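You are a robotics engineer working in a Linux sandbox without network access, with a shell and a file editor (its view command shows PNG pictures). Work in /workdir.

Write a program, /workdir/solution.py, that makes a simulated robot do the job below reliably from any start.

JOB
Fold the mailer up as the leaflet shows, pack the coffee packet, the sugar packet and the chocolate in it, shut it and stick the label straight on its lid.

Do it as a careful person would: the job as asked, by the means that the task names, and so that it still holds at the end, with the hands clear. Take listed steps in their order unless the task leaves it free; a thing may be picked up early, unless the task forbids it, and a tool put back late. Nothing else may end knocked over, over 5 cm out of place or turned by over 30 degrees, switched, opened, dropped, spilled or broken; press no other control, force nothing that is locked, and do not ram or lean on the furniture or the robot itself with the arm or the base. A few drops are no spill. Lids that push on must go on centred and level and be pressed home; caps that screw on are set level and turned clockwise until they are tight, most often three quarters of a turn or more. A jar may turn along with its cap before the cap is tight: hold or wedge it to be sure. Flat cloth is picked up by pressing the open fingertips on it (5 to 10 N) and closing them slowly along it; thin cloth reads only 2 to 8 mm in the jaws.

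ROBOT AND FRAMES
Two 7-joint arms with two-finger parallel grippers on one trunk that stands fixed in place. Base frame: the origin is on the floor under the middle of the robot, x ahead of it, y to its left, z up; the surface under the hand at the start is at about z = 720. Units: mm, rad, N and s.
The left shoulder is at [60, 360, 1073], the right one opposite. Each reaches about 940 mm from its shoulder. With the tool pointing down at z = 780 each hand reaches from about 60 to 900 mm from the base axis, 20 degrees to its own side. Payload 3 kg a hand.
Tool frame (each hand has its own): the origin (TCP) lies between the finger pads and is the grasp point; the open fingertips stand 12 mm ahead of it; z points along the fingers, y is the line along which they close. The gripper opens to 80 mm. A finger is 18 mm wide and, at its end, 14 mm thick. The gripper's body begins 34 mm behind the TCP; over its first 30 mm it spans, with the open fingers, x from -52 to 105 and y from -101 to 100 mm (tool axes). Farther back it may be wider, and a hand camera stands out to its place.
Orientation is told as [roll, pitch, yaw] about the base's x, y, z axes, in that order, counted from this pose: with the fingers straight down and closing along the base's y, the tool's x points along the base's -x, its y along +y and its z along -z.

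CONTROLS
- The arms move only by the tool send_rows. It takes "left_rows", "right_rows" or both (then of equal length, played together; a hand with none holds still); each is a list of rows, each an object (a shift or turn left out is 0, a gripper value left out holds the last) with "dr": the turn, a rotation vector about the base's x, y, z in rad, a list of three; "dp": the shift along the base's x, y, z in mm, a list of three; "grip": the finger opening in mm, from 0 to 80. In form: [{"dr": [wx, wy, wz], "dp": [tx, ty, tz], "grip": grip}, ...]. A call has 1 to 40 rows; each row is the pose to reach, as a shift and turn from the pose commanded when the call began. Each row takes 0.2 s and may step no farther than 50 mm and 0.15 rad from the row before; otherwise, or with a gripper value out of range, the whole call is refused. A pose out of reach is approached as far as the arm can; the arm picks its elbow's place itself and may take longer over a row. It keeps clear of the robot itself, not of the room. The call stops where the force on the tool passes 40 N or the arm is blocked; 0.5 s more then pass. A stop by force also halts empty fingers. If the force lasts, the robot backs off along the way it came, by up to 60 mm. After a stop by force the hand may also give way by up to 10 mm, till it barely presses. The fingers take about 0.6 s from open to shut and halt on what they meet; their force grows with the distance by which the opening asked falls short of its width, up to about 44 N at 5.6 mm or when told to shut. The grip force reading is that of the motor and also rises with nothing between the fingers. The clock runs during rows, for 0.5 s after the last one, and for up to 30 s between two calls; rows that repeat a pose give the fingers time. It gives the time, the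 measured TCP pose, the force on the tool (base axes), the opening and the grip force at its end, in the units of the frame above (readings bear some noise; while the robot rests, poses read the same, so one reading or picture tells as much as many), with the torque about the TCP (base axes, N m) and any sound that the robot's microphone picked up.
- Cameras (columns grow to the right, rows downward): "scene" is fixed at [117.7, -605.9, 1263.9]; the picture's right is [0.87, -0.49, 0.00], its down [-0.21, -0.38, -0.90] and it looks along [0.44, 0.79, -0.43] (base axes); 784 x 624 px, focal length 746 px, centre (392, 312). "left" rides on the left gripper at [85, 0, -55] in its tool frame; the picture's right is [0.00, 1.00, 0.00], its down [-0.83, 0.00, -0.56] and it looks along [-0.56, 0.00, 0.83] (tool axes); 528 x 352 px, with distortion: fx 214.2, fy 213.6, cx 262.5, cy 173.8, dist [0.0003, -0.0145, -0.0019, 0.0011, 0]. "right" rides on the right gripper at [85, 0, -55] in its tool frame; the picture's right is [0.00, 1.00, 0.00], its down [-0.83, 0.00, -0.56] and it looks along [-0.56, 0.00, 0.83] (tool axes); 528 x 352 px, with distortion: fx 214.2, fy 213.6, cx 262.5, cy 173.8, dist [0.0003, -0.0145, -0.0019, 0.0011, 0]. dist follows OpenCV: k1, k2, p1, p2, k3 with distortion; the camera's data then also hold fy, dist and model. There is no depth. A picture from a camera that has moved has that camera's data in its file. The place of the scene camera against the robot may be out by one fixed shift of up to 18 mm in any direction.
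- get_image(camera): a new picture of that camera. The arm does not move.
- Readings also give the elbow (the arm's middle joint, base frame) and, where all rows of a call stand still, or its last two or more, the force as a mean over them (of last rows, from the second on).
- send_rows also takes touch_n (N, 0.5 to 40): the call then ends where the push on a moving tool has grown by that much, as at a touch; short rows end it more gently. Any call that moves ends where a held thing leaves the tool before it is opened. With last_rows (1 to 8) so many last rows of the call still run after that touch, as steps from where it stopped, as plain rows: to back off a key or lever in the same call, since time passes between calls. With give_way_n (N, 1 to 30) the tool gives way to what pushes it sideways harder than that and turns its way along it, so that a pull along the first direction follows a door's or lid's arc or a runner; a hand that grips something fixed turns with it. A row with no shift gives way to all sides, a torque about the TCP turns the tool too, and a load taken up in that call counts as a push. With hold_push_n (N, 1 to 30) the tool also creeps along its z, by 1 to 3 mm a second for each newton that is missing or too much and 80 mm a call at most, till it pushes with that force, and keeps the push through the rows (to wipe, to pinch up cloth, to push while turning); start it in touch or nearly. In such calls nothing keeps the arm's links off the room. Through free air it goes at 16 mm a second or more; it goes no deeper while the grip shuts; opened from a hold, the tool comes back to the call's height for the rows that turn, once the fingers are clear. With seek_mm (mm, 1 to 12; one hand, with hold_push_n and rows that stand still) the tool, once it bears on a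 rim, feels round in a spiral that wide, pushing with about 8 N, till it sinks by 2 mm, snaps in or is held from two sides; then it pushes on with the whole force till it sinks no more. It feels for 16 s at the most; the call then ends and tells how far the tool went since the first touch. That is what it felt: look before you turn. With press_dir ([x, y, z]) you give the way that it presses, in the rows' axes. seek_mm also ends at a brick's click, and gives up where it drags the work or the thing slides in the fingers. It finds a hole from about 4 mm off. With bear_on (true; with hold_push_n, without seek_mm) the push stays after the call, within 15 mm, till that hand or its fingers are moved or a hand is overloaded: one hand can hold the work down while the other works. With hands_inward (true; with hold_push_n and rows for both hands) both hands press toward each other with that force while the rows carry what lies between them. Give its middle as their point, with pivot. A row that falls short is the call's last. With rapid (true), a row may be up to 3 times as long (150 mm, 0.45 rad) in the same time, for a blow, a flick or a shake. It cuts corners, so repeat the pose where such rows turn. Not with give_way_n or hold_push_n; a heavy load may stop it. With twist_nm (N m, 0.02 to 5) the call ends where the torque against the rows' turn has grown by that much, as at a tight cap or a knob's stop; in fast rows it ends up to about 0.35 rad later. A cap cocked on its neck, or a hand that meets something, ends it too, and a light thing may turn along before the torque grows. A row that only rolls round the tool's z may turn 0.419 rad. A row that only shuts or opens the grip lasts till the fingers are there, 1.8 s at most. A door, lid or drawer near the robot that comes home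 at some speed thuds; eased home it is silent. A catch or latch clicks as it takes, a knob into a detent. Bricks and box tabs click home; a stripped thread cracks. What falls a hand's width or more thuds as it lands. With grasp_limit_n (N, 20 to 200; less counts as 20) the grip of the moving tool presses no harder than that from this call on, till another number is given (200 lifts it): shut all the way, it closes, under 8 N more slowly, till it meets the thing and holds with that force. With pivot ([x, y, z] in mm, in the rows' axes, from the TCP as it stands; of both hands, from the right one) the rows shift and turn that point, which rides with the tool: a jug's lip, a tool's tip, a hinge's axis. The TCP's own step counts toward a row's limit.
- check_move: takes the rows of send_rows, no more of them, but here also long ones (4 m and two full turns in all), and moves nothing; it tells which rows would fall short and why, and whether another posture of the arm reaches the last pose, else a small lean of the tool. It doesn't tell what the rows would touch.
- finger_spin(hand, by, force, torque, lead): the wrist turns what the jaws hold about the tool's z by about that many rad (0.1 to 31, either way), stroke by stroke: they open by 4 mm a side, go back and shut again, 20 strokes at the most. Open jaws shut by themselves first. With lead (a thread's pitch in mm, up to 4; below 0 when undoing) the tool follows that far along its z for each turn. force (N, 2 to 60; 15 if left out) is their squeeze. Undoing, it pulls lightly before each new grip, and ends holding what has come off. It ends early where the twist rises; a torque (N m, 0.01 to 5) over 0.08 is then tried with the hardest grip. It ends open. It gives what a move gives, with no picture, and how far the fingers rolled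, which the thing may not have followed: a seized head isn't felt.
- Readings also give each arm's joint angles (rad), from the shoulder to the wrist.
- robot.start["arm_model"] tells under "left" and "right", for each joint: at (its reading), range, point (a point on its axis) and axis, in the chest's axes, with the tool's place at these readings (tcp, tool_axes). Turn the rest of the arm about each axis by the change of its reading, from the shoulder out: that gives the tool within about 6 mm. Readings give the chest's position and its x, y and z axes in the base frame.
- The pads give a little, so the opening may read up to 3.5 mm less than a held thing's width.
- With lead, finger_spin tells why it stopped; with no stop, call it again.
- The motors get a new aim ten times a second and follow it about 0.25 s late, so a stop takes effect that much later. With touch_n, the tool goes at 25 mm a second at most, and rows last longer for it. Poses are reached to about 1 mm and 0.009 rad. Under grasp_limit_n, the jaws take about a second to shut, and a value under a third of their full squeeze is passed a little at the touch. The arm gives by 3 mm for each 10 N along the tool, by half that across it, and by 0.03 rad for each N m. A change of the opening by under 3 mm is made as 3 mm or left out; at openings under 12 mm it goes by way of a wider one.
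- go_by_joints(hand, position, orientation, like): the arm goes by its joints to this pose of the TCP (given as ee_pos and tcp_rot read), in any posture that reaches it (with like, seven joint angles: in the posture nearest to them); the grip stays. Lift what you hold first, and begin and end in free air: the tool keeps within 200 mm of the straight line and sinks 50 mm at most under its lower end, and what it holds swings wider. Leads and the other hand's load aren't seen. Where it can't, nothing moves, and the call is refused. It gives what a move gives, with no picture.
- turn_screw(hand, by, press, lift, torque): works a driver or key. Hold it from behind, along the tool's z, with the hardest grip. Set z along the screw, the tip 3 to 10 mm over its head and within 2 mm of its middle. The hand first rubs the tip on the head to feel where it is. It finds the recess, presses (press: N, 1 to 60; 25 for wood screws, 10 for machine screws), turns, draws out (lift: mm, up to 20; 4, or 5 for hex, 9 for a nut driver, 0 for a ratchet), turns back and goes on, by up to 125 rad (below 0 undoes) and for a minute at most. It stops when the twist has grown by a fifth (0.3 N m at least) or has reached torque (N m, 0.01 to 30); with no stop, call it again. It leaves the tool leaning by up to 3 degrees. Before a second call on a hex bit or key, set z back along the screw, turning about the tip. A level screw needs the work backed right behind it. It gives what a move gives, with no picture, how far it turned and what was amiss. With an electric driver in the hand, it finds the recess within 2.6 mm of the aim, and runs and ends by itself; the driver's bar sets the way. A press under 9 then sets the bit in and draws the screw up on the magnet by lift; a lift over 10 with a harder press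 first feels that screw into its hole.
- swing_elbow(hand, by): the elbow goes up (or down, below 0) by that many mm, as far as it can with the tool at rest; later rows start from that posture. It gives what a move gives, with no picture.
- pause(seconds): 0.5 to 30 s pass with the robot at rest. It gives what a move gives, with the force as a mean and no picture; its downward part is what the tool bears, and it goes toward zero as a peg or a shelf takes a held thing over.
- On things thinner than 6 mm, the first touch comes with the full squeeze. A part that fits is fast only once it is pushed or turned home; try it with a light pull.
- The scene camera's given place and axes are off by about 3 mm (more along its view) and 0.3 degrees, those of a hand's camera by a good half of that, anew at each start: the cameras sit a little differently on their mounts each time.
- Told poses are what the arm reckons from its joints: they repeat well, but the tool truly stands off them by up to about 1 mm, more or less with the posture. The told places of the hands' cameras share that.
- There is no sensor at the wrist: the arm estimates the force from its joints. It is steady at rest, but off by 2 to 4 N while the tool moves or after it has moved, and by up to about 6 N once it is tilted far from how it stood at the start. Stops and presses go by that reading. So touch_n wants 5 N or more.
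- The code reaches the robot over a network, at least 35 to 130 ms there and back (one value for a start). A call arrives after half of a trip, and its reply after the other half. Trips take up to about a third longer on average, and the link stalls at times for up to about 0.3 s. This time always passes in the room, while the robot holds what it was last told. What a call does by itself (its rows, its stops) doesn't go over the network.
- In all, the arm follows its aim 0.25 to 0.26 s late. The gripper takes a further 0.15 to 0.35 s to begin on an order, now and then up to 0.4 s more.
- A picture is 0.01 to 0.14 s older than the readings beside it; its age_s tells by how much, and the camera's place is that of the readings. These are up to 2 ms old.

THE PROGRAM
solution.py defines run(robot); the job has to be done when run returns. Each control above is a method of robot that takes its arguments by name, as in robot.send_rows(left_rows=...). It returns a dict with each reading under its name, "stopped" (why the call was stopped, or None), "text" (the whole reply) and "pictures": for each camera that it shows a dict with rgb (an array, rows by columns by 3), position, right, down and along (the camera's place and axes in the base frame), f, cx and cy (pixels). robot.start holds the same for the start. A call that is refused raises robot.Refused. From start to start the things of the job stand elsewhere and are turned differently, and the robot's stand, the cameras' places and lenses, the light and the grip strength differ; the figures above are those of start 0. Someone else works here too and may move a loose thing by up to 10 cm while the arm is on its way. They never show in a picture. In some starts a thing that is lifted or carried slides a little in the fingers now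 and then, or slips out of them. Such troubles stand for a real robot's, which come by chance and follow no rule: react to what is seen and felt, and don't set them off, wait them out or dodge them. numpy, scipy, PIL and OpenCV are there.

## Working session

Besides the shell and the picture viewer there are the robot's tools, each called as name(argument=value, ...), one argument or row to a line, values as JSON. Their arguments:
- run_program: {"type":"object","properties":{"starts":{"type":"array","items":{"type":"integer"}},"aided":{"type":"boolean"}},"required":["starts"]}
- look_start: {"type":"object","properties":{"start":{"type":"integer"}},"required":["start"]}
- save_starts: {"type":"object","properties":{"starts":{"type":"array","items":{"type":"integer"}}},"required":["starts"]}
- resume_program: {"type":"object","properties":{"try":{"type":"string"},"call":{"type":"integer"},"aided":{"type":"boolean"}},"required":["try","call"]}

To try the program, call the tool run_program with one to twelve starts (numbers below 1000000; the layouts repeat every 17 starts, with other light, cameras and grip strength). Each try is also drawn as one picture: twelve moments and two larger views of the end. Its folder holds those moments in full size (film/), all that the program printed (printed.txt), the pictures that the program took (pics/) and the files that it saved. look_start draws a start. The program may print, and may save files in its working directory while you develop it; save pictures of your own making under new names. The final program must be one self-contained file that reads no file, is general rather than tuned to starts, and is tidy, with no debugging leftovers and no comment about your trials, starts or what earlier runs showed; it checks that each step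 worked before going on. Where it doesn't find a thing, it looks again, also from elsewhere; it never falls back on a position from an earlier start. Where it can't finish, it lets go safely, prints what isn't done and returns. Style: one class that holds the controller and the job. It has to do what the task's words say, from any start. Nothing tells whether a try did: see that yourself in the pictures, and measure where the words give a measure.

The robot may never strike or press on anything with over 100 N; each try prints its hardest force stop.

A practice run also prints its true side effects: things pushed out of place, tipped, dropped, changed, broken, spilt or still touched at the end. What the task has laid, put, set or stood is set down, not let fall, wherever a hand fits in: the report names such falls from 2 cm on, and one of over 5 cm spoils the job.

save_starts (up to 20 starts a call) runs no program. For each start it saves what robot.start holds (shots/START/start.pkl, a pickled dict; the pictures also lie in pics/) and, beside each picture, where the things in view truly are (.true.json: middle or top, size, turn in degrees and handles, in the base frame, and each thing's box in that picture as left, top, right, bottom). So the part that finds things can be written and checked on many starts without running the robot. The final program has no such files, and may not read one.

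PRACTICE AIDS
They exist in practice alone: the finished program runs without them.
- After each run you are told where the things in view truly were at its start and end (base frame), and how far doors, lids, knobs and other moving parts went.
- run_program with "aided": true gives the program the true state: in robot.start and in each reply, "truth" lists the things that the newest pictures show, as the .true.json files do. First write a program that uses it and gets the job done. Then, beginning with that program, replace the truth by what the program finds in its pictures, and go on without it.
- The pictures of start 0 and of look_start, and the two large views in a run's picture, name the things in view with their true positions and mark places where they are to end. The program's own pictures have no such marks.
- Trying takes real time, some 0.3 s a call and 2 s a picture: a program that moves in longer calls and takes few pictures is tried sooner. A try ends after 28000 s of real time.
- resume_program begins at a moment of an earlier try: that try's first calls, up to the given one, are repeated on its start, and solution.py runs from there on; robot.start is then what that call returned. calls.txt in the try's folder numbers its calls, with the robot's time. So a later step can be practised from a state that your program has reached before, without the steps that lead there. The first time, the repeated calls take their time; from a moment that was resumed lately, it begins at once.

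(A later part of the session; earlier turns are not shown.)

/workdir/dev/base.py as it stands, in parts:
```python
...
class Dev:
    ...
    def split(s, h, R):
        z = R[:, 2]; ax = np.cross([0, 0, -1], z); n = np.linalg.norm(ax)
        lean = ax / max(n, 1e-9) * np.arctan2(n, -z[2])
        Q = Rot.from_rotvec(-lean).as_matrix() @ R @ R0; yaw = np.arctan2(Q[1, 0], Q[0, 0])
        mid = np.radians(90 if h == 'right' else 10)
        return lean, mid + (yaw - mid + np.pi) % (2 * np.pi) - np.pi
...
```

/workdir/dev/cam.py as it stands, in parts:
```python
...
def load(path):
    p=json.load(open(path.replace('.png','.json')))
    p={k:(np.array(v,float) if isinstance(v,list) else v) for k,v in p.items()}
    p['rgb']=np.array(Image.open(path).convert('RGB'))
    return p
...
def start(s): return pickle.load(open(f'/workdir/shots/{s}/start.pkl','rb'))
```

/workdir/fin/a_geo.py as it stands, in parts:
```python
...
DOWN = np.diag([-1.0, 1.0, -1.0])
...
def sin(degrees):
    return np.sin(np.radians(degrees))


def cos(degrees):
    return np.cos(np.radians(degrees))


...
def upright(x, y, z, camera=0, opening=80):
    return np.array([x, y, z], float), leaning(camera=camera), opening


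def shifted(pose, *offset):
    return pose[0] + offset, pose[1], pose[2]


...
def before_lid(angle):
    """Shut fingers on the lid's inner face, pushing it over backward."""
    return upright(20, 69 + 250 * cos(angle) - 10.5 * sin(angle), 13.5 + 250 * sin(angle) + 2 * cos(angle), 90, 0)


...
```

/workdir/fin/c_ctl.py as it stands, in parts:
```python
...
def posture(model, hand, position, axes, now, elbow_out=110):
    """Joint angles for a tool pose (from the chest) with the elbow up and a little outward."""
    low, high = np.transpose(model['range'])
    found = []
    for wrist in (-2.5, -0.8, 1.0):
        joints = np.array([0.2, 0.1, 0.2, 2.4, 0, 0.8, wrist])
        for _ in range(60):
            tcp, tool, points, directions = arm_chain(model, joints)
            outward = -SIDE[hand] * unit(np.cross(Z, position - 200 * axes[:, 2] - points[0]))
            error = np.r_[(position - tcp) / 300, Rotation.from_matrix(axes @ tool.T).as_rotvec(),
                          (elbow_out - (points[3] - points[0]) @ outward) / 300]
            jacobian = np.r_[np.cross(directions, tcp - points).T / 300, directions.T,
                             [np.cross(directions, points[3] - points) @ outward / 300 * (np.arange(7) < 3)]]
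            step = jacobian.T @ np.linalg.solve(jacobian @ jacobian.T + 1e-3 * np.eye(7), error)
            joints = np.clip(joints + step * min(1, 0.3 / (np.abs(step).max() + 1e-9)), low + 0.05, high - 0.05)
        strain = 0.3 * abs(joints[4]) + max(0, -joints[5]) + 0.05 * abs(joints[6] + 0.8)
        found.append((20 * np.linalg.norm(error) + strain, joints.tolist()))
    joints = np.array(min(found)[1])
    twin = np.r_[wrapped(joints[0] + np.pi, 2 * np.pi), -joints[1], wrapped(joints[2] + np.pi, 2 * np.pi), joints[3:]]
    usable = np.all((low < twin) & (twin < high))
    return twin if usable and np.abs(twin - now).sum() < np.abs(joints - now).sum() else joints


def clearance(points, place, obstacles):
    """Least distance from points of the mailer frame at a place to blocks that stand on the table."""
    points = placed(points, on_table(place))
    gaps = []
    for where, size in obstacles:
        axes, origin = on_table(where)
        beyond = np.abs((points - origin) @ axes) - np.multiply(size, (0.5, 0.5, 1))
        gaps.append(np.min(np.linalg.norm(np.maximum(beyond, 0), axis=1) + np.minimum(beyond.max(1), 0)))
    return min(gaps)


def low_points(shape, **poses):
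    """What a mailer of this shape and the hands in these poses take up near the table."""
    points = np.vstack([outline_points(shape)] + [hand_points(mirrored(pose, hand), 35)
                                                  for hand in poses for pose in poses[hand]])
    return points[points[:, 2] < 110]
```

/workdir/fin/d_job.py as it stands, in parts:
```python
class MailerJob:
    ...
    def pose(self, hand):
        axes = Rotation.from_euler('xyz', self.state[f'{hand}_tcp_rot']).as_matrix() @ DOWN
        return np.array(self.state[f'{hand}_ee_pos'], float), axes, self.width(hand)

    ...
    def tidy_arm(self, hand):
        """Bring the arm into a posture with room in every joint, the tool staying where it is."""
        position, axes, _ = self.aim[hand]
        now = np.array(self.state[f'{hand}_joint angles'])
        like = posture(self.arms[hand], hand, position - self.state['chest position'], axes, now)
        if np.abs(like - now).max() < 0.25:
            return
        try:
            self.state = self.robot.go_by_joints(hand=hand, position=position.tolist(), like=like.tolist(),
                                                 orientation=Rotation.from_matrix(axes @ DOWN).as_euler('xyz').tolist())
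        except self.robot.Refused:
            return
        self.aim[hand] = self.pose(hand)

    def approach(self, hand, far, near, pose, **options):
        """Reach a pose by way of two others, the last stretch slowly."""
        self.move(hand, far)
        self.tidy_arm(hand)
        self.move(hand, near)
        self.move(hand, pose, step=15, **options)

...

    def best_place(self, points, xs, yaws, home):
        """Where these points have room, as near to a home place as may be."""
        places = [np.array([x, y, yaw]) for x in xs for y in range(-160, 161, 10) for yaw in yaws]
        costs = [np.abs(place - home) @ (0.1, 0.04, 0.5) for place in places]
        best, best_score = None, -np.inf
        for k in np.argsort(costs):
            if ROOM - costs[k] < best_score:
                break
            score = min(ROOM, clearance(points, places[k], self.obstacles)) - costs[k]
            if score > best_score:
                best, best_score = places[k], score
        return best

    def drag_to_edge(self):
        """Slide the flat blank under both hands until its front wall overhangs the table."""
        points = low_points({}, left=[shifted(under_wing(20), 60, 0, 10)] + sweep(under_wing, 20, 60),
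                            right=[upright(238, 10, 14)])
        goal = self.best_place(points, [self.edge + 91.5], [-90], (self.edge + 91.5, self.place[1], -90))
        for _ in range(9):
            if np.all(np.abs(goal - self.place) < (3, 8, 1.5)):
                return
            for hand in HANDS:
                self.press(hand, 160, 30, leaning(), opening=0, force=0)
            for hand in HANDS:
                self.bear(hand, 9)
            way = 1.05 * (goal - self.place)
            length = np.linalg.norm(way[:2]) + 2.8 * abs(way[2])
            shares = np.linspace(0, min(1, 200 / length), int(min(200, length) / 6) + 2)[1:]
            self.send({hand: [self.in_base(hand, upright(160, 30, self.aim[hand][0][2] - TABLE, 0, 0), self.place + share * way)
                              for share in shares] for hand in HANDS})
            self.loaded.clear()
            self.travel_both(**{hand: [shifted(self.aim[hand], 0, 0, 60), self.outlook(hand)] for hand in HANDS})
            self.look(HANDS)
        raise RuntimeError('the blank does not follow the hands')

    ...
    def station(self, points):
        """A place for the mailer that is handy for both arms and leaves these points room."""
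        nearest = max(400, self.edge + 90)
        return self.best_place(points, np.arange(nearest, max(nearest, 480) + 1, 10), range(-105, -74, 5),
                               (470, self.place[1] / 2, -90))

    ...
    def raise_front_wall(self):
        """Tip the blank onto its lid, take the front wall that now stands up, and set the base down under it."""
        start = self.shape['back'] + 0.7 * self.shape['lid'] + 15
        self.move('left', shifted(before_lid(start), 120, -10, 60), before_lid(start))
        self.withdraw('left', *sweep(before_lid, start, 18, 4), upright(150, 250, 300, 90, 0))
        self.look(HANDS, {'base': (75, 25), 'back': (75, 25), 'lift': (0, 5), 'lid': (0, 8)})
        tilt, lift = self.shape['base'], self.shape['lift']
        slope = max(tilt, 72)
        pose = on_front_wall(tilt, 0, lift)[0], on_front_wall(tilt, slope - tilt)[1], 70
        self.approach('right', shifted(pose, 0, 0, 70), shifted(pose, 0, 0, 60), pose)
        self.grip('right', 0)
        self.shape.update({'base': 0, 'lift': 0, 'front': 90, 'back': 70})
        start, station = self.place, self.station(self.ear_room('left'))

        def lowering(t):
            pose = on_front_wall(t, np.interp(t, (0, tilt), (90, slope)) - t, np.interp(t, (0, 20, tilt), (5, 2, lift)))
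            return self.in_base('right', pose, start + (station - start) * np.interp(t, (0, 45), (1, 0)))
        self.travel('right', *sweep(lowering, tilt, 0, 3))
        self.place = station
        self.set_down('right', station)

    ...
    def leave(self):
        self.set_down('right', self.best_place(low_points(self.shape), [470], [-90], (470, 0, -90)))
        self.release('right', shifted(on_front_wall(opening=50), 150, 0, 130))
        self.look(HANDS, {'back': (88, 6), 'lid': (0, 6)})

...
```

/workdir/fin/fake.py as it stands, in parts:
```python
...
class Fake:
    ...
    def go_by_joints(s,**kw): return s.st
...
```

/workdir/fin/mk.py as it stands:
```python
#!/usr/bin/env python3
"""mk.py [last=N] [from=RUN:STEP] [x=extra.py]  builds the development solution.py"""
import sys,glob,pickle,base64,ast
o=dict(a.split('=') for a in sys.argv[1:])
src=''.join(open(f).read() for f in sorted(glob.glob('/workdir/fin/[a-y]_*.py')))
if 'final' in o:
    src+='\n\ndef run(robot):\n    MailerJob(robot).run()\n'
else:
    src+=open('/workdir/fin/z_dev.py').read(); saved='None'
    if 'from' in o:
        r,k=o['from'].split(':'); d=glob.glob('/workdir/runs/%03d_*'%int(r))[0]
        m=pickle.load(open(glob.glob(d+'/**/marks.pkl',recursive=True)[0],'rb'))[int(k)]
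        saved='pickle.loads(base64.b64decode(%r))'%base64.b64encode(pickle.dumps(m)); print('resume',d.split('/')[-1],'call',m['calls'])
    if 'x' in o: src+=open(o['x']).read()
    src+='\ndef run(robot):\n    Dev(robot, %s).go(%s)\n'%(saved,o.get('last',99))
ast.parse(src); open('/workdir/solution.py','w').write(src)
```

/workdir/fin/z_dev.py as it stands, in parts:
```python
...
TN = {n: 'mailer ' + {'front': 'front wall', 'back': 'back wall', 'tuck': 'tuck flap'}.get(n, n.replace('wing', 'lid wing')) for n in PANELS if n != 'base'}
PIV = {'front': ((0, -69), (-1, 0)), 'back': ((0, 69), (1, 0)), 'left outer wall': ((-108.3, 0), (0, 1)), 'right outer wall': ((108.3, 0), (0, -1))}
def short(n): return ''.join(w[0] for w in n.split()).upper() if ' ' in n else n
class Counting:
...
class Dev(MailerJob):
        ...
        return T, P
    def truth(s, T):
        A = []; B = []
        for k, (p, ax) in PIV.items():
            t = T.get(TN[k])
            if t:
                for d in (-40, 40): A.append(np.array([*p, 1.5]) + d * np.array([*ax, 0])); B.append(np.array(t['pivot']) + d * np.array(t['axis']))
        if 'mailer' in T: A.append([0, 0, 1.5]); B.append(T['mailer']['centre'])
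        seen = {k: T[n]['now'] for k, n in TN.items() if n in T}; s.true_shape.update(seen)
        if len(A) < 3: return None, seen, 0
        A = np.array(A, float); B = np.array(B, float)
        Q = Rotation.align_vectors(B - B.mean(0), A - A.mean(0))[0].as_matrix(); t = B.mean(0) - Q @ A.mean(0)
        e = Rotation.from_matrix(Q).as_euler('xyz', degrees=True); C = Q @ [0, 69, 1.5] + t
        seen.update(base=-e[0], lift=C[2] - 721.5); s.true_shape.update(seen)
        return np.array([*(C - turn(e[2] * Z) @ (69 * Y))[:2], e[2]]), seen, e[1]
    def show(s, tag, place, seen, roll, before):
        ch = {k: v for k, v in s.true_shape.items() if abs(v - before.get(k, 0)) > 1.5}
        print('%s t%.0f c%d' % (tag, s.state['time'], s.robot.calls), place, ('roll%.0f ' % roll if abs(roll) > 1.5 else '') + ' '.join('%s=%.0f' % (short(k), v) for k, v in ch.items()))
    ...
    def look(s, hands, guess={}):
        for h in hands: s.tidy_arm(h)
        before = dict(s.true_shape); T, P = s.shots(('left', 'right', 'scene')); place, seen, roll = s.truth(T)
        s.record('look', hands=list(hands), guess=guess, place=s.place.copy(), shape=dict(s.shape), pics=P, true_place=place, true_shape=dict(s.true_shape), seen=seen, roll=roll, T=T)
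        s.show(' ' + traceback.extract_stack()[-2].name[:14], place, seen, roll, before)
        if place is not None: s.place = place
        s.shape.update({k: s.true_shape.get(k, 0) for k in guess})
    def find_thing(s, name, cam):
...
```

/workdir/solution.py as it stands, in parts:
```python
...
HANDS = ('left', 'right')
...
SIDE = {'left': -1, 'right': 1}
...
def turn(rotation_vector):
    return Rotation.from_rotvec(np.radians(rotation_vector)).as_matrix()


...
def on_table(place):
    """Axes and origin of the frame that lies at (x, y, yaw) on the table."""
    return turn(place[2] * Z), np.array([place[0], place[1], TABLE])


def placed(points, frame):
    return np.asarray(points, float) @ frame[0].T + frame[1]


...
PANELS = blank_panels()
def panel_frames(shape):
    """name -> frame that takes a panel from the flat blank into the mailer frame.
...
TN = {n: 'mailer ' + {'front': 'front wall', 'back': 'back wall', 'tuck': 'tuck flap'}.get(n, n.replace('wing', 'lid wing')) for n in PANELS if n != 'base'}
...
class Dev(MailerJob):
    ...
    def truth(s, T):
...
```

run_program(
  starts=[0],
  aided=true,
)

```text
start 0: the program ran to its end; ended at 175 s after 93 calls; force stops 0; side effects: none; picture: runs/081_start0/film.png
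truly, at the start (base frame, mm): mailer middle [459.0, 109.0, 721.0], turned -54.0 degrees; coffee packet middle [476.0, 484.0, 738.0], turned -85.0 degrees; mailer inside top [462.0, 111.0, 723.0], turned -54.0 degrees; sugar packet middle [564.0, 487.0, 737.0], turned -90.0 degrees; chocolate middle [652.0, 490.0, 736.0], turned -86.0 degrees; label middle [600.0, -202.0, 795.0], turned -71.0 degrees; mailer front wall middle [373.0, 48.0, 721.0], turned to 0.0 degrees (shut 90.0, open 0.0); mailer left back ear middle [464.0, 281.0, 721.0], turned to 0.0 degrees (shut 90.0, open 0.0); mailer left lid wing middle [557.0, 333.0, 721.0], turned to 0.0 degrees (shut 90.0, open 0.0); mailer right front ear middle [454.0, -62.0, 721.0], turned to -0.0 degrees (shut 90.0, open 0.0); order board middle [571.0, 487.0, 735.0], turned -88.0 degrees; mailer left inner wall middle [328.0, 291.0, 721.0], turned to 0.0 degrees (shut 90.0, open 0.0); mailer right outer wall middle [543.0, -9.0, 721.0], turned to 0.0 degrees (shut 90.0, open 0.0); mailer left wall top middle [351.0, 259.0, 721.0], turned to 0.0 degrees (shut 90.0, open 0.0); mailer left outer wall middle [374.0, 227.0, 721.0], turned to 0.0 degrees (shut 90.0, open 0.0); mailer left front ear middle [294.0, 159.0, 721.0], turned to -0.0 degrees (shut 90.0, open 0.0)
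truly, at the end (base frame, mm): mailer middle [359.0, 75.0, 721.0], turned -87.0 degrees; coffee packet middle [476.0, 484.0, 738.0], turned -85.0 degrees; mailer inside top [363.0, 75.0, 723.0], turned -87.0 degrees; sugar packet middle [564.0, 487.0, 737.0], turned -90.0 degrees; chocolate middle [652.0, 490.0, 736.0], turned -86.0 degrees; label middle [600.0, -202.0, 795.0], turned -71.0 degrees; mailer left lid wing middle [427.0, 203.0, 863.0], turned to 8.2 degrees (shut 90.0, open 0.0); mailer right lid wing middle [446.0, -45.0, 863.0], turned to 0.0 degrees (shut 90.0, open 0.0); mailer tuck flap middle [445.0, 80.0, 962.0], turned to 0.0 degrees (shut 90.0, open 0.0); mailer left front ear middle [247.0, 205.0, 722.0], turned to 0.1 degrees (shut 90.0, open 0.0); mailer left wall top middle [348.0, 259.0, 722.0], turned to 0.1 degrees (shut 90.0, open 0.0); mailer left outer wall middle [351.0, 220.0, 722.0], turned to 0.0 degrees (shut 90.0, open 0.0); mailer lid middle [439.0, 80.0, 862.0], turned to 1.4 degrees (shut 90.0, open 0.0); mailer left inner wall middle [346.0, 299.0, 722.0], turned to -0.0 degrees (shut 90.0, open 0.0); mailer left back ear middle [428.0, 215.0, 756.0], turned to -9.3 degrees (shut 90.0, open 0.0); mailer right back ear middle [444.0, -56.0, 756.0], turned to -9.3 degrees (shut 90.0, open 0.0)
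truly, parts that move: mailer front wall turns from 90 (shut) to 0 (open) degrees: 0 at the start, -5.4 to 1.3 on the way, 1 at the end; mailer left back ear turns from 90 (shut) to 0 (open) degrees: 0 at the start, -21.2 to 0 on the way, -9.3 at the end; mailer left lid wing turns from 90 (shut) to 0 (open) degrees: 0 at the start, 0 to 20.9 on the way, 8.2 at the end; mailer right front ear turns from 90 (shut) to 0 (open) degrees: -0 at the start, -0 to 2.9 on the way, 1.1 at the end; mailer left inner wall turns from 90 (shut) to 0 (open) degrees: 0 at the start, 0 to 0 on the way, -0 at the end; mailer right outer wall turns from 90 (shut) to 0 (open) degrees: 0 at the start, 0 to 0.4 on the way, 0 at the end; mailer left wall top turns from 90 (shut) to 0 (open) degrees: 0 at the start, 0 to 0.2 on the way, 0.1 at the end; mailer left outer wall turns from 90 (shut) to 0 (open) degrees: 0 at the start, -0.6 to 0 on the way, 0 at the end
#0 c0
 find_blank t10 c10 [458.8 109.  -54.3] 
 edge [  0.8 200.5   2.9 290.5]
 survey t13 c15 [458.6 109.  -54.2] 
#1 c15
 drag_to_edge t39 c28 [392.   77.  -86.3] 
 drag_to_edge t57 c39 [383.4  79.4 -89.7] 
 raise_back_wal t108 c60 [372.1  77.  -91. ] back=49 LW=8
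 raise_back_wal t122 c70 [370.9  76.5 -90.2] back=136 LBE=-3 lid=7
 raise_back_wal t153 c79 [362.1  75.6 -88.2] LBE=-9 lid=2
 raise_back_wal t170 c89 [359.1  75.1 -86.4] RBE=-9
#2 c89
   SHORT left hand out of reach, approached as far as the arm can: row 7 (row 7: joint 2, 4 at its end (1 is at the shoulder); short by 8.0 mm and 0.035 rad) raise_front_wall:631
FAIL a pose is out of reach [('raise_front_wall', 631), ('move', 453), ('travel', 449)]
 .fail t175 c93 [359.1  74.9 -86.7]
```

```bash
cd /workdir; python - <<'E'
import pickle,numpy as np,sys
sys.path.insert(0,'dev'); import cam
np.set_printoptions(suppress=True,precision=2,linewidth=200)
L=pickle.load(open('runs/081_start0/log.pkl','rb'))
for e in [e for e in L if e['kind']=='move'][-3:]:
    print(e['call'],e['where'],e['hands'],'L',np.array(e['left_ee_pos']),np.array(e['left_tcp_rot']),np.array(e['left_joint angles']),e['left_elbow'])
print(e['text'][:700])
m=cam.start(0)['arm_model']['left']
print({k:np.array(v) for k,v in m.items()})
E
```

```text
85 raise_back_wall:625 ['right'] L [ 420.7  291.  1009.6] [ 0.   -0.31 -1.57] [ 0.43 -0.52 -0.37  2.76  0.18  0.85 -1.58] [-10.0, 424.9, 1385.1]
86 raise_back_wall:625 ['right'] L [ 420.2  291.  1010. ] [ 0.   -0.31 -1.57] [ 0.43 -0.53 -0.37  2.76  0.18  0.85 -1.58] [-10.9, 425.0, 1385.1]
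90 raise_front_wall:631 ['left'] L [278.3 238.2 950.9] [ 0.09 -0.07 -2.49] [-0.57 -1.72  1.17  3.03  1.29  1.82 -2.93] [-166.0, 125.0, 1058.1]
time: 174.6
left_ee_pos: [278.3, 238.2, 950.9]
left_tcp_rot: [0.091, -0.073, -2.487]
left_contact_force: [1.8, 1.5, -1.0]
left_wrist_torque: [-0.01, 0.24, 0.06]
left_gripper_width: 0.0
left_gripper_force: 33.8
left_joint angles: [-0.571, -1.721, 1.168, 3.033, 1.292, 1.817, -2.93]
left_elbow: [-166.0, 125.0, 1058.1]
left hand out of reach, approached as far as the arm can: row 7 (row 7: joint 2, 4 at its end (1 is at the shoulder); short by 8.0 mm and 0.035 rad)
right_ee_pos: [420.3, -140.0, 1010.3]
right_tcp_rot: [0.002, -0.313, 1.576]
right_contact_force: [-0.3, -1.9, 0.2]
right_wrist_torque: [0.17, 0.04, 0.1]
right_gripper_width: 80.0
right_gripper_force: 0.1
right_joint angles: [1.082, -0
{'at': array([-0.1 , -0.46,  0.02,  2.58,  0.01,  1.02, -0.09]), 'range': array([[-2.86,  2.86],
       [-1.73,  1.73],
       [-2.86,  2.86],
       [ 0.1 ,  3.04],
       [-2.86,  2.86],
       [-0.58,  3.12],
       [-3.65,  2.08]]), 'point': array([[ 60. , 360. ,   0. ],
       [ 60. , 360. ,   0. ],
       [-78.8, 346.5, 283.6],
       [ -5. , 352. , 320. ],
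       [363.8, 382.3, 188.1],
       [363.8, 382.3, 188.1],
       [451.6, 389.7,  81.2]]), 'axis': array([[ 0.  ,  0.  , -1.  ],
       [-0.1 ,  1.  ,  0.  ],
       [ 0.44,  0.04, -0.9 ],
       [-0.08,  1.  ,  0.01],
       [-0.85, -0.07,  0.53],
       [-0.08,  1.  ,  0.  ],
       [-0.  , -0.  ,  1.  ]]), 'slides': array([False, False, False, False, False, False, False]), 'tcp': array([451.7, 389.7, -18.8]), 'tool_axes': array([[-1.,  0., -0.],
       [ 0.,  1.,  0.],
       [ 0.,  0., -1.]])}
```

```bash
cd /workdir/fin; python - <<'E'
s=open('a_geo.py').read()
s=s.replace("return upright(20, 69 + 250 * cos(angle) - 10.5 * sin(angle), 13.5 + 250 * sin(angle) + 2 * cos(angle), 90, 0)",
"return upright(20, 69 + 250 * cos(angle) - 15.5 * sin(angle), 13.5 + 250 * sin(angle) + 2 * cos(angle), 0, 0)")
open('a_geo.py','w').write(s)
s=open('d_job.py').read()
s=s.replace("shifted(before_lid(start), 120, -10, 60)","shifted(before_lid(start), 20, 0, 55)")
s=s.replace("upright(150, 250, 300, 90, 0)","upright(150, 250, 300, 0, 0)")
open('d_job.py','w').write(s)
E
./mk.py from=81:2
```

```text
resume 081_start0 call 89
```

resume_program(
  try="081_start0",
  call=89,
  aided=true,
)

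```text
start 0: the program ran to its end; ended at 168 s after 4 calls; force stops 2, the hardest at 296 N; side effects: parcel front is still touched; parcel lid is still touched; parcel left back ear is still touched; picture: runs/082_start0/film.png
truly, at the start (base frame, mm): mailer middle [459.0, 109.0, 721.0], turned -54.0 degrees; coffee packet middle [476.0, 484.0, 738.0], turned -85.0 degrees; mailer inside top [462.0, 111.0, 723.0], turned -54.0 degrees; sugar packet middle [564.0, 487.0, 737.0], turned -90.0 degrees; chocolate middle [652.0, 490.0, 736.0], turned -86.0 degrees; label middle [600.0, -202.0, 795.0], turned -71.0 degrees; mailer front wall middle [373.0, 48.0, 721.0], turned to 0.0 degrees (shut 90.0, open 0.0); mailer left back ear middle [464.0, 281.0, 721.0], turned to 0.0 degrees (shut 90.0, open 0.0); mailer left lid wing middle [557.0, 333.0, 721.0], turned to 0.0 degrees (shut 90.0, open 0.0); mailer right front ear middle [454.0, -62.0, 721.0], turned to -0.0 degrees (shut 90.0, open 0.0); order board middle [571.0, 487.0, 735.0], turned -88.0 degrees; mailer left inner wall middle [328.0, 291.0, 721.0], turned to 0.0 degrees (shut 90.0, open 0.0); mailer right outer wall middle [543.0, -9.0, 721.0], turned to 0.0 degrees (shut 90.0, open 0.0); mailer left wall top middle [351.0, 259.0, 721.0], turned to 0.0 degrees (shut 90.0, open 0.0); mailer left outer wall middle [374.0, 227.0, 721.0], turned to 0.0 degrees (shut 90.0, open 0.0); mailer left front ear middle [294.0, 159.0, 721.0], turned to -0.0 degrees (shut 90.0, open 0.0)
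truly, at the end (base frame, mm): mailer middle [302.0, 21.0, 724.0], turned -89.0 degrees; coffee packet middle [476.0, 484.0, 738.0], turned -85.0 degrees; mailer inside top [306.0, 21.0, 726.0], turned -89.0 degrees; sugar packet middle [564.0, 487.0, 737.0], turned -90.0 degrees; chocolate middle [652.0, 490.0, 736.0], turned -86.0 degrees; label middle [600.0, -202.0, 795.0], turned -71.0 degrees; mailer left lid wing middle [245.0, 145.0, 804.0], turned to 7.9 degrees (shut 90.0, open 0.0); mailer left back ear middle [339.0, 158.0, 755.0], turned to -3.4 degrees (shut 90.0, open 0.0); mailer left outer wall middle [299.0, 166.0, 723.0], turned to 0.1 degrees (shut 90.0, open 0.0); mailer lid middle [250.0, 21.0, 807.0], turned to 5.1 degrees (shut 90.0, open 0.0); mailer back wall middle [339.0, 22.0, 755.0], turned to 137.1 degrees (shut 90.0, open 0.0); mailer left front ear middle [196.0, 155.0, 706.0], turned to 0.2 degrees (shut 90.0, open 0.0); mailer left inner wall middle [297.0, 245.0, 723.0], turned to 0.2 degrees (shut 90.0, open 0.0); mailer front wall middle [198.0, 19.0, 707.0], turned to 0.8 degrees (shut 90.0, open 0.0); mailer tuck flap middle [162.0, 19.0, 855.0], turned to -0.2 degrees (shut 90.0, open 0.0); mailer right lid wing middle [251.0, -104.0, 809.0], turned to -0.1 degrees (shut 90.0, open 0.0)
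truly, parts that move: mailer front wall turns from 90 (shut) to 0 (open) degrees: 0 at the start, -5.4 to 1.1 on the way, 0.8 at the end; mailer left back ear turns from 90 (shut) to 0 (open) degrees: 0 at the start, -17.3 to 0 on the way, -3.4 at the end; mailer left lid wing turns from 90 (shut) to 0 (open) degrees: 0 at the start, 0 to 20.2 on the way, 7.9 at the end; mailer right front ear turns from 90 (shut) to 0 (open) degrees: -0 at the start, -0 to 2.9 on the way, 1.1 at the end; mailer left inner wall turns from 90 (shut) to 0 (open) degrees: 0 at the start, 0 to 0.3 on the way, 0.2 at the end; mailer right outer wall turns from 90 (shut) to 0 (open) degrees: 0 at the start, 0 to 3.8 on the way, 0 at the end; mailer left wall top turns from 90 (shut) to 0 (open) degrees: 0 at the start, -0.5 to 0.4 on the way, 0.4 at the end; mailer left outer wall turns from 90 (shut) to 0 (open) degrees: 0 at the start, -1.3 to 0.2 on the way, 0.1 at the end
#2 c89
FAIL stopped in row 5 (left hand): the force on the tool passed its limit at 46 N (the readings are from after the stop); the commanded pose is now the measured one [('raise_front_wall', 631), ('move', 453), ('travel', 449)]
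 .fail t167 c93 [301.1  21.3 -88.9] back=137 LBE=-4 base=-10 lift=14 lid=5
```

```bash
cd /workdir; python - <<'E'
import pickle,numpy as np,sys
np.set_printoptions(suppress=True,precision=2,linewidth=200)
L=pickle.load(open('runs/082_start0/log.pkl','rb'))
for e in [e for e in L if e['kind']=='move'][-3:]:
    print(e['text'][:1200])
M=pickle.load(open('runs/081_start0/marks.pkl','rb')); print(M[2]['state']['shape'],M[2]['state']['aim'],M[2]['state']['loaded'])
E
```

```text
time: 167.1
left_ee_pos: [288.4, 119.7, 805.7]
left_tcp_rot: [-0.993, -0.508, -0.746]
left_contact_force: [5.7, 1.3, 4.5]
left_wrist_torque: [0.03, 0.04, -0.39]
left_gripper_width: 0.0
left_gripper_force: 0.0
left_joint angles: [0.766, 0.312, -0.375, 2.73, 1.494, 1.192, -2.032]
left_elbow: [204.2, 264.0, 1350.1]
right_ee_pos: [420.3, -138.2, 1013.2]
right_tcp_rot: [-0.003, -0.305, 1.57]
right_contact_force: [-0.3, -1.1, -0.8]
right_wrist_torque: [0.13, 0.08, -0.12]
right_gripper_width: 80.0
right_gripper_force: 0.0
right_joint angles: [1.127, -0.454, -0.665, 2.67, -0.012, 0.688, -1.068]
right_elbow: [71.2, -453.9, 1385.0]
left joints allow a turn about the tool's z of: [1.571, -4.014]
chest position: [0.1, 0.1, 1072.9]
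chest axes: [[1.0, 0.0, 0.0], [0.0, 1.0, 0.0], [0.0, 0.0, 1.0]]
stops so far: 2, the hardest at 296 N
stopped in row 5 (left hand): the force on the tool passed its limit at 46 N (the readings are from after the stop); the commanded pose is now the measured one
{'back': 135.2, 'lid': 1.4, 'left wing': 8.2} {'left': (array([ 420.4,  291.1, 1009.8]), array([[ 0.  ,  1.  ,  0.  ],
       [ 0.95,  0.  , -0.31],
       [-0.31,  0.  , -0.95]]), 79.7), 'right': (array([ 420. , -139.9, 1010.7]), array([[ 0.  , -1.  , -0.  ],
       [-0.95, -0.  ,  0.31],
       [-0.31,  0.  , -0.95]]), 80.0)} set()
```

View /workdir/runs/082_start0/film.png

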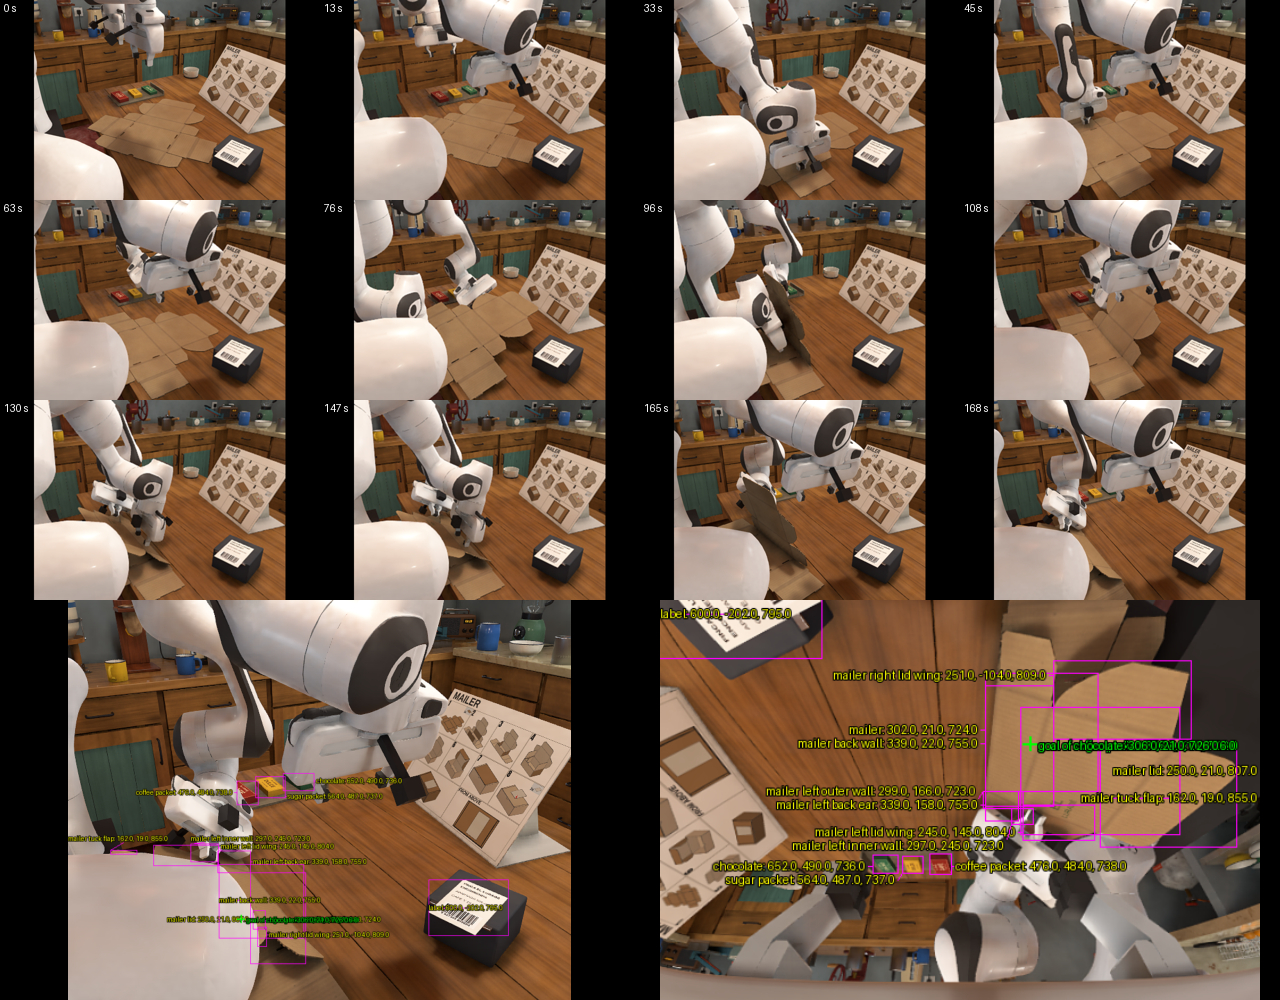

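```bash
cd /workdir/fin; python - <<'E'
import sys,pickle; sys.path.insert(0,'/workdir/dev'); import cam
exec(open('/workdir/solution.py').read())
C={}
for n in range(17):
    T=cam.truth(n); m=T['mailer']; R=turn(m['yaw']*Z)
    for k,t in TN.items():
        if t in T: C.setdefault(k,[]).append(np.r_[(np.array(T[t]['centre'])-m['centre'])@R,(np.array(T[t]['pivot'])-m['centre'])@R])
for k,v in C.items(): print(k,len(v),np.mean(v,0),np.std(v,0).max())
print(T['mailer']); print(T[TN['back']] if TN['back'] in T else '')
E
```

```text
front 5 [  -0.3 -105.2    0.    -0.1  -68.9    0. ] 0.6327104793629952
left front ear 2 [-137.2 -104.2    0.  -105.4 -106.     0. ] 0.23901808591254792
left back ear 9 [-136.   104.5    0.  -104.8  106.4    0. ] 0.7405827297542878
left wing 3 [-124.5  210.6    0.   -96.7  207.7    0. ] 1.3790170863154532
left outer wall 10 [-145.     0.2    0.  -108.5    0.2    0. ] 0.8472466629686862
left wall top 11 [-184.9    0.2    0.  -181.3    0.2    0. ] 1.0494221635416194
left inner wall 13 [-224.1    0.2    0.  -188.1    0.3    0. ] 0.988810222007014
right front ear 6 [ 136.1 -104.3    0.   104.8 -106.3    0. ] 0.7206508260547877
right outer wall 12 [145.    0.    0.  108.2   0.1   0. ] 0.9069036332626342
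right back ear 16 [136.3 104.3   0.  104.7 106.3   0. ] 0.8481434132284633
right wing 15 [124.5 210.5   0.   96.7 207.9   0. ] 1.3167313423030642
right wall top 11 [184.8   0.2   0.  181.2   0.2   0. ] 1.2068444069211952
right inner wall 8 [224.1   0.1   0.  188.1   0.2   0. ] 1.3448213470353632
back 12 [ -0.2 105.8   0.   -0.1  69.1   0. ] 0.7764312659890005
lid 12 [ -0.3 209.4   0.   -0.3 142.    0. ] 1.1317137974357805
tuck 6 [  0.2 309.8   0.   -0.1 276.6   0. ] 1.4333814663478819
{'name': 'mailer', 'centre': [402.0, 37.0, 721.0], 'size': [216.0, 138.0, 3.0], 'yaw': -101.0, 'tilt': 0, 'foot_top_z': [720.0, 723.0], 'box': [234, -32, 441, 74]}
{'name': 'mailer back wall', 'centre': [506.0, 16.0, 721.0], 'moves': 'turns', 'axis': [-0.2, -0.98, 0.0], 'pivot': [470.0, 23.0, 721.0], 'now': -0.0, 'shut_open': [90.0, 0.0], 'box': [229, 37, 387, 123]}
```

```bash
cd /workdir/fin; python - <<'E'
s=open('z_dev.py').read()
a=s.index("    def truth(s, T):"); b=s.index("    def show(s")
s=s[:a]+'''    def truth(s, T):
        place, shape, known, roll = fit_truth(T, s.place, s.true_shape)
        s.true_shape.update(shape); return place, known, roll
'''+s[b:]
s=s.replace("PIV = {'front': ((0, -69), (-1, 0)), 'back': ((0, 69), (1, 0)), 'left outer wall': ((-108.3, 0), (0, 1)), 'right outer wall': ((108.3, 0), (0, -1))}\n",
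'''MID = {'front': ((0, -69), (0, -105.2)), 'back': ((0, 69), (0, 105.6)), 'lid': ((0, 142), (0, 209.4)), 'tuck': ((0, 276.6), (0, 309.8))}
for _h, _s in SIDE.items():
    for _n, _p, _c in (('front ear', (105, -106.3), None), ('back ear', (105, 106.3), None), ('wing', (96.7, 207.8), None), ('outer wall', (108.3, 0), (145, 0)), ('wall top', (181.2, 0), (184.8, 0)), ('inner wall', (188.1, 0), (224.1, 0))):
        MID[_h + ' ' + _n] = ((_s * _p[0], _p[1]), _c and (_s * _c[0], _c[1]))
def fit_truth(T, place, shape):
    from scipy.optimize import least_squares
    seen = {k: T[n]['now'] for k, n in TN.items() if n in T}
    free = [k for k in ['base', 'lift', 'back', 'lid', 'front'] + [h + n for h in HANDS for n in (' outer wall', ' wall top')] if k not in seen]
    if place is None: place = np.array([450., 0, -90])
    if len(seen) < 2: return None, seen, seen, 0
    x0 = np.r_[place, 0, [shape.get(k, 0) for k in free]]
    def res(x):
        F = panel_frames({**seen, **dict(zip(free, x[4:]))}); G = on_table(x[:3]); Rr = turn(x[3] * Y); r = []
        def w(p, f): return placed(placed((*p, 0), f) @ Rr.T, G)
        if 'mailer' in T: r += list(w((0, 0), F['base']) - T['mailer']['centre'] - 0.3 * Z)
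        for k in seen:
            t = T[TN[k]]; r += list(w(MID[k][0], F[k]) - t['pivot'] - 0.3 * Z)
            if MID[k][1]: r += list(w(MID[k][1], F[k]) - t['centre'] - 0.3 * Z)
            r += list(60 * (G[0] @ Rr @ F[k][0] @ np.cross(PANELS[k][2], Z) - t['axis']))
        return np.r_[r, (x - x0) * 0.003]
    f = least_squares(res, x0, max_nfev=40); sd = np.sqrt(np.diag(np.linalg.inv(f.jac.T @ f.jac)))
    known = {**seen, **{k: v for k, v, e in zip(free, f.x[4:], sd[4:]) if e < 2.5}}
    return f.x[:3], known, known, f.x[3]
''')
s=s.replace("        s.shape.update({k: s.true_shape.get(k, 0) for k in guess})","""        for k, (v, r) in guess.items():
            if k not in seen: print('   unseen', k)
            elif abs(seen[k] - v) > r: print('   RANGE', k, '%.0f' % seen[k], v, r)
            s.shape[k] = np.clip(seen.get(k, v), v - r, v + r)""")
open('z_dev.py','w').write(s)
E
./mk.py; python - <<'E'
import sys,pickle,time; sys.path.insert(0,'/workdir/dev')
exec(open('/workdir/solution.py').read())
L=pickle.load(open('/workdir/runs/081_start0/log.pkl','rb'))
for e in L:
    if e['kind']=='look':
        t=time.time(); p,sh,_,roll=fit_truth(e['T'],e['place'],e['true_shape']); print(p,e['true_place'],'%.1f'%roll,{short(k):round(v,1) for k,v in sh.items() if abs(v)>1},'%.2f'%(time.time()-t))
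E
```

```text
[458.7 109.1 -54.3] [458.8 109.  -54.3] -0.0 {} 0.19
[458.9 109.  -54.3] [458.6 109.  -54.2] 0.0 {} 0.03
[392.   77.  -86.5] [392.   77.  -86.3] -0.0 {} 0.04
[383.5  79.4 -89.6] [383.4  79.4 -89.7] 0.0 {} 0.03
[372.3  77.  -90.9] [372.1  77.  -91. ] 0.1 {'back': 49.3, 'LW': 8.2} 0.04
[370.7  76.6 -90.2] [370.9  76.5 -90.2] 0.0 {'front': 1.1, 'back': 136.2, 'lid': 7.4, 'LBE': -2.6, 'LW': 9.7} 0.04
[362.2  75.7 -88.1] [362.1  75.6 -88.2] 0.2 {'back': 135.2, 'lid': 2.2, 'LBE': -9.3, 'LW': 8.2} 0.04
[359.1  74.8 -86.6] [359.1  75.1 -86.4] -0.1 {'lid': 1.4, 'LBE': -9.3, 'LW': 8.2, 'RBE': -9.3, 'back': np.float64(84.9)} 0.06
```

run_program(
  starts=[0],
  aided=true,
)

```text
start 0: the program ran to its end; ended at 329 s after 162 calls; force stops 0; side effects: parcel front is still touched; parcel right dust is still touched; picture: runs/083_start0/film.png
truly, at the start (base frame, mm): mailer middle [459.0, 109.0, 721.0], turned -54.0 degrees; coffee packet middle [476.0, 484.0, 738.0], turned -85.0 degrees; mailer inside top [462.0, 111.0, 723.0], turned -54.0 degrees; sugar packet middle [564.0, 487.0, 737.0], turned -90.0 degrees; chocolate middle [652.0, 490.0, 736.0], turned -86.0 degrees; label middle [600.0, -202.0, 795.0], turned -71.0 degrees; mailer front wall middle [373.0, 48.0, 721.0], turned to 0.0 degrees (shut 90.0, open 0.0); mailer left back ear middle [464.0, 281.0, 721.0], turned to 0.0 degrees (shut 90.0, open 0.0); mailer left lid wing middle [557.0, 333.0, 721.0], turned to 0.0 degrees (shut 90.0, open 0.0); mailer right front ear middle [454.0, -62.0, 721.0], turned to -0.0 degrees (shut 90.0, open 0.0); order board middle [571.0, 487.0, 735.0], turned -88.0 degrees; mailer left inner wall middle [328.0, 291.0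, 721.0], turned to 0.0 degrees (shut 90.0, open 0.0); mailer right outer wall middle [543.0, -9.0, 721.0], turned to 0.0 degrees (shut 90.0, open 0.0); mailer left wall top middle [351.0, 259.0, 721.0], turned to 0.0 degrees (shut 90.0, open 0.0); mailer left outer wall middle [374.0, 227.0, 721.0], turned to 0.0 degrees (shut 90.0, open 0.0); mailer left front ear middle [294.0, 159.0, 721.0], turned to -0.0 degrees (shut 90.0, open 0.0)
truly, at the end (base frame, mm): mailer middle [402.0, 121.0, 722.0], turned -89.0 degrees; sugar packet middle [564.0, 487.0, 737.0], turned -90.0 degrees; mailer right lid wing middle [509.0, 26.0, 861.0], turned to -89.0 degrees (shut 90.0, open 0.0); mailer left front ear middle [362.0, 228.0, 757.0], turned to 84.9 degrees (shut 90.0, open 0.0); mailer front wall middle [333.0, 119.0, 758.0], turned to 89.4 degrees (shut 90.0, open 0.0); mailer lid middle [479.0, 122.0, 862.0], turned to 0.5 degrees (shut 90.0, open 0.0); mailer left outer wall middle [399.0, 266.0, 722.0], turned to 0.1 degrees (shut 90.0, open 0.0); mailer left back ear middle [440.0, 230.0, 758.0], turned to 83.9 degrees (shut 90.0, open 0.0); mailer tuck flap middle [483.0, 123.0, 962.0], turned to 0.5 degrees (shut 90.0, open 0.0); mailer right back ear middle [479.0, -14.0, 757.0], turned to -5.4 degrees (shut 90.0, open 0.0); mailer left wall top middle [398.0, 306.0, 722.0], turned to 0.1 degrees (shut 90.0, open 0.0); mailer back wall middle [473.0, 122.0, 758.0], turned to 86.7 degrees (shut 90.0, open 0.0); mailer left inner wall middle [397.0, 345.0, 722.0], turned to -0.0 degrees (shut 90.0, open 0.0); mailer left lid wing middle [498.0, 237.0, 862.0], turned to -52.4 degrees (shut 90.0, open 0.0); mailer right outer wall middle [405.0, -24.0, 722.0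], turned to 0.0 degrees (shut 90.0, open 0.0); mailer right front ear middle [336.0, -17.0, 757.0], turned to 1.0 degrees (shut 90.0, open 0.0)
truly, parts that move: mailer front wall turns from 90 (shut) to 0 (open) degrees: 0 at the start, -5.5 to 89.9 on the way, 89.4 at the end; mailer left back ear turns from 90 (shut) to 0 (open) degrees: 0 at the start, -20.9 to 150.3 on the way, 83.9 at the end; mailer left lid wing turns from 90 (shut) to 0 (open) degrees: 0 at the start, -95.3 to 20.9 on the way, -52.4 at the end; mailer right front ear turns from 90 (shut) to 0 (open) degrees: -0 at the start, -0 to 2.9 on the way, 1 at the end; mailer left inner wall turns from 90 (shut) to 0 (open) degrees: 0 at the start, 0 to 0 on the way, -0 at the end; mailer right outer wall turns from 90 (shut) to 0 (open) degrees: 0 at the start, -0.1 to 0.4 on the way, 0 at the end; mailer left wall top turns from 90 (shut) to 0 (open) degrees: 0 at the start, 0 to 0.1 on the way, 0.1 at the end; mailer left outer wall turns from 90 (shut) to 0 (open) degrees: 0 at the start, -0.6 to 0.1 on the way, 0.1 at the end
#0 c0
 find_blank t10 c10 [458.7 109.1 -54.3] 
 edge [  0.8 201.5   2.9 290.5]
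 survey t13 c15 [458.9 109.  -54.3] 
#1 c15
 drag_to_edge t36 c26 [394.7  77.2 -85.4] 
 drag_to_edge t54 c37 [383.8  80.2 -89.6] 
 raise_back_wal t103 c58 [370.9  78.  -90.7] back=49 LW=8
 raise_back_wal t118 c68 [368.3  76.  -90.2] back=136 LBE=-3 lid=7
 raise_back_wal t148 c77 [359.9  75.2 -87.6] LBE=-9 lid=2
 raise_back_wal t167 c88 [356.9  74.5 -86.3] back=85 RBE=-9
#2 c88
 raise_front_wa t178 c93 [365.1  75.1 -86.3] back=68 LBE=-2 base=69 lift=2
   unseen lid
#3 c103
 fold_ears t197 c106 [441.2  40.  -90.4] front=90 back=66 base=0 lift=0 lid=-0 RBE=-5
   unseen left wing
   unseen left back ear
 turn_wing_back t230 c119 [441.6  40.  -90.2] back=84 LW=-52
 fold_ears t282 c135 [441.6  40.1 -90.2] back=68 LFE=85 LBE=84
#4 c135
#5 c144
 fold_ears t304 c151 [400.2 119.  -89.8] 
   SHORT right hand out of reach, approached as far as the arm can: row 19 (row 19: joint 1 at its end (1 is at the shoulder); short by 4.0 mm and 0.087 rad) turn_wing_back:655
   SHORT right hand out of reach, approached as far as the arm can: row 1 (row 1: joint 1 at its end (1 is at the shoulder); short by 5.0 mm and 0.07 rad) turn_wing_back:657
FAIL a pose is out of reach [('<lambda>', 853), ('fold_ears', 667), ('turn_wing_back', 657), ('move', 453), ('travel', 449)]
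 .fail t329 c162 [402.1 120.8 -88.8] back=87 RW=-89
```

```bash
cd /workdir; cat > dev/moves.py <<'E'
import pickle,numpy as np,sys,glob
np.set_printoptions(suppress=True,precision=2,linewidth=220)
L=pickle.load(open(glob.glob('/workdir/runs/%03d_*%s/log.pkl'%(int(sys.argv[1].split(':')[0]),(sys.argv[1].split(':')+[''])[1]))[0],'rb'))
a,b=int(sys.argv[2]),int(sys.argv[3]); mode=sys.argv[4] if len(sys.argv)>4 else 'q'
for e in L:
    if e['kind']=='move' and a<=e['call']<=b:
        o=''
        for h in e['hands']:
            if mode=='q': o+=' %s %s q%s'%(h[0],np.array(e[h+'_ee_pos']).round().astype(int),np.array(e[h+'_joint angles']).round(1))
            else: o+=' %s %s F%s w%.0f'%(h[0],np.array(e[h+'_ee_pos']).round().astype(int),np.array(e[h+'_contact_force']).round().astype(int),e[h+'_gripper_width'])
        print(e['call'],e['where'][:12]+e['where'][e['where'].index(':'):],o,(e['stopped'] or '')[:20])
E
python dev/moves.py 83 144 162; python - <<'E'
import sys; sys.path.insert(0,'/workdir/dev'); import cam,numpy as np
np.set_printoptions(suppress=True,precision=2,linewidth=220)
m=cam.start(0)['arm_model']['right']; print(np.array(m['range']).T, np.array(m['axis'])[0], np.array(m['point'])[0])
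E
```

```text
144 change_holde:589  l [373 115 776] q[ 0.1  0.4  0.4  2.7 -0.4 -0.  -0.7] 
145 set_down:557:557  l [373 115 779] q[ 0.   0.4  0.5  2.7 -0.4 -0.  -0.7] 
146 set_down:559:559  l [331 194 780] q[-0.2  0.3  0.5  3.  -0.5 -0.1 -0.8] 
147 set_down:560:560  l [331 194 776] q[-0.1  0.3  0.4  2.9 -0.5 -0.1 -0.8] stopped in row 4 (le
148 set_down:561:561  l [331 194 776] q[-0.1  0.3  0.4  2.9 -0.5 -0.1 -0.8] 
152 turn_wing_ba:653  r [543 -88 942] q[ 1.1  0.4 -0.8  2.1  0.9  1.2 -1.7] 
154 turn_wing_ba:653  r [542 -48 923] q[ 2.6 -0.6 -2.1  2.1  0.1  0.8 -1.1] 
155 turn_wing_ba:653  r [525 -20 873] q[ 2.7 -0.7 -2.2  2.1  0.   0.7 -1.1] 
156 turn_wing_ba:654  r [525 -20 873] q[ 2.7 -0.7 -2.2  2.1  0.   0.7 -1.1] 
157 turn_wing_ba:655  r [524  26 879] q[ 2.9 -1.5 -1.6  1.5 -1.   1.8 -2. ] 
158 turn_wing_ba:656  l [332 195 775] q[-0.1  0.3  0.4  2.9 -0.4 -0.1 -0.8] r [524  26 879] q[ 2.9 -1.5 -1.6  1.5 -1.   1.8 -2. ] 
159 turn_wing_ba:657  r [524  26 879] q[ 2.9 -1.5 -1.6  1.5 -1.   1.8 -2. ] 
[[-2.86 -1.73 -2.86  0.1  -2.86 -0.58 -3.65]
 [ 2.86  1.73  2.86  3.04  2.86  3.12  2.08]] [0. 0. 1.] [  60. -360.    0.]
```

```bash
cd /workdir/fin; python - <<'E'
s=open('c_ctl.py').read()
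a=s.index("    usable = np.all("); b=s.index("\n\ndef clearance")
s=s[:a]+"    return min(joints, twin, key=lambda q: np.abs(q - now).sum() + 6 * np.maximum(np.abs(q[[0, 2]]) - 1.6, 0).sum())\n"+s[b:]
open('c_ctl.py','w').write(s)
s=open('d_job.py').read()
a=s.index("        like = posture("); b=s.index("    def approach(")
s=s[:a]+'''        change = posture(self.arms[hand], hand, position - self.state['chest position'], axes, now) - now
        orientation = Rotation.from_matrix(axes @ DOWN).as_euler('xyz')
        for share in np.linspace(0, 1, int(np.abs(change).max() / 0.6 + 0.6) + 1)[1:]:
            try:
                self.state = self.robot.go_by_joints(hand=hand, position=position.tolist(), orientation=orientation.tolist(),
                                                     like=(now + share * change).tolist())
            except self.robot.Refused:
                break
            self.aim[hand] = self.pose(hand)

'''+s[b:]
s=s.replace("""        return self.best_place(points, np.arange(nearest, max(nearest, 480) + 1, 10), range(-105, -74, 5),
                               (470, self.place[1] / 2, -90))""","""        places = [(x, y, yaw) for x in np.arange(nearest, max(nearest, 480) + 1, 10) for y in range(-160, 161, 10)
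                  for yaw in range(-105, -74, 5) if np.hypot(x - 130, 285 - abs(y)) > 320]
        return self.best_place(points, places, (470, self.place[1] / 2, -90))""")
s=s.replace("""    def best_place(self, points, xs, yaws, home):
        \"\"\"Where these points have room, as near to a home place as may be.\"\"\"
        places = [np.array([x, y, yaw]) for x in xs for y in range(-160, 161, 10) for yaw in yaws]
        costs = [np.abs(place - home) @ (0.1, 0.04, 0.5) for place in places]
""","""    def best_place(self, points, places, home):
        \"\"\"The place that leaves these points room, as near to a home place as may be.\"\"\"
        places = np.array(places, float)
        costs = np.abs(places - home) @ (0.1, 0.04, 0.5)
""")
s=s.replace("goal = self.best_place(points, [self.edge + 91.5], [-90], (self.edge + 91.5, self.place[1], -90))",
"goal = self.best_place(points, [(self.edge + 91.5, y, -90) for y in range(-130, 131, 10)], (self.edge + 91.5, self.place[1], -90))")
s=s.replace("self.best_place(low_points(self.shape), [470], [-90], (470, 0, -90))","self.best_place(low_points(self.shape), [(470, y, -90) for y in range(-100, 101, 10)], (470, 0, -90))")
open('d_job.py','w').write(s)
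E
./mk.py; python fake.py 7 | tail -2; ./mk.py from=83:5
```

```text
 look t650 [470.   0. -90.]
5.334812641143799
resume 083_start0 call 144
```

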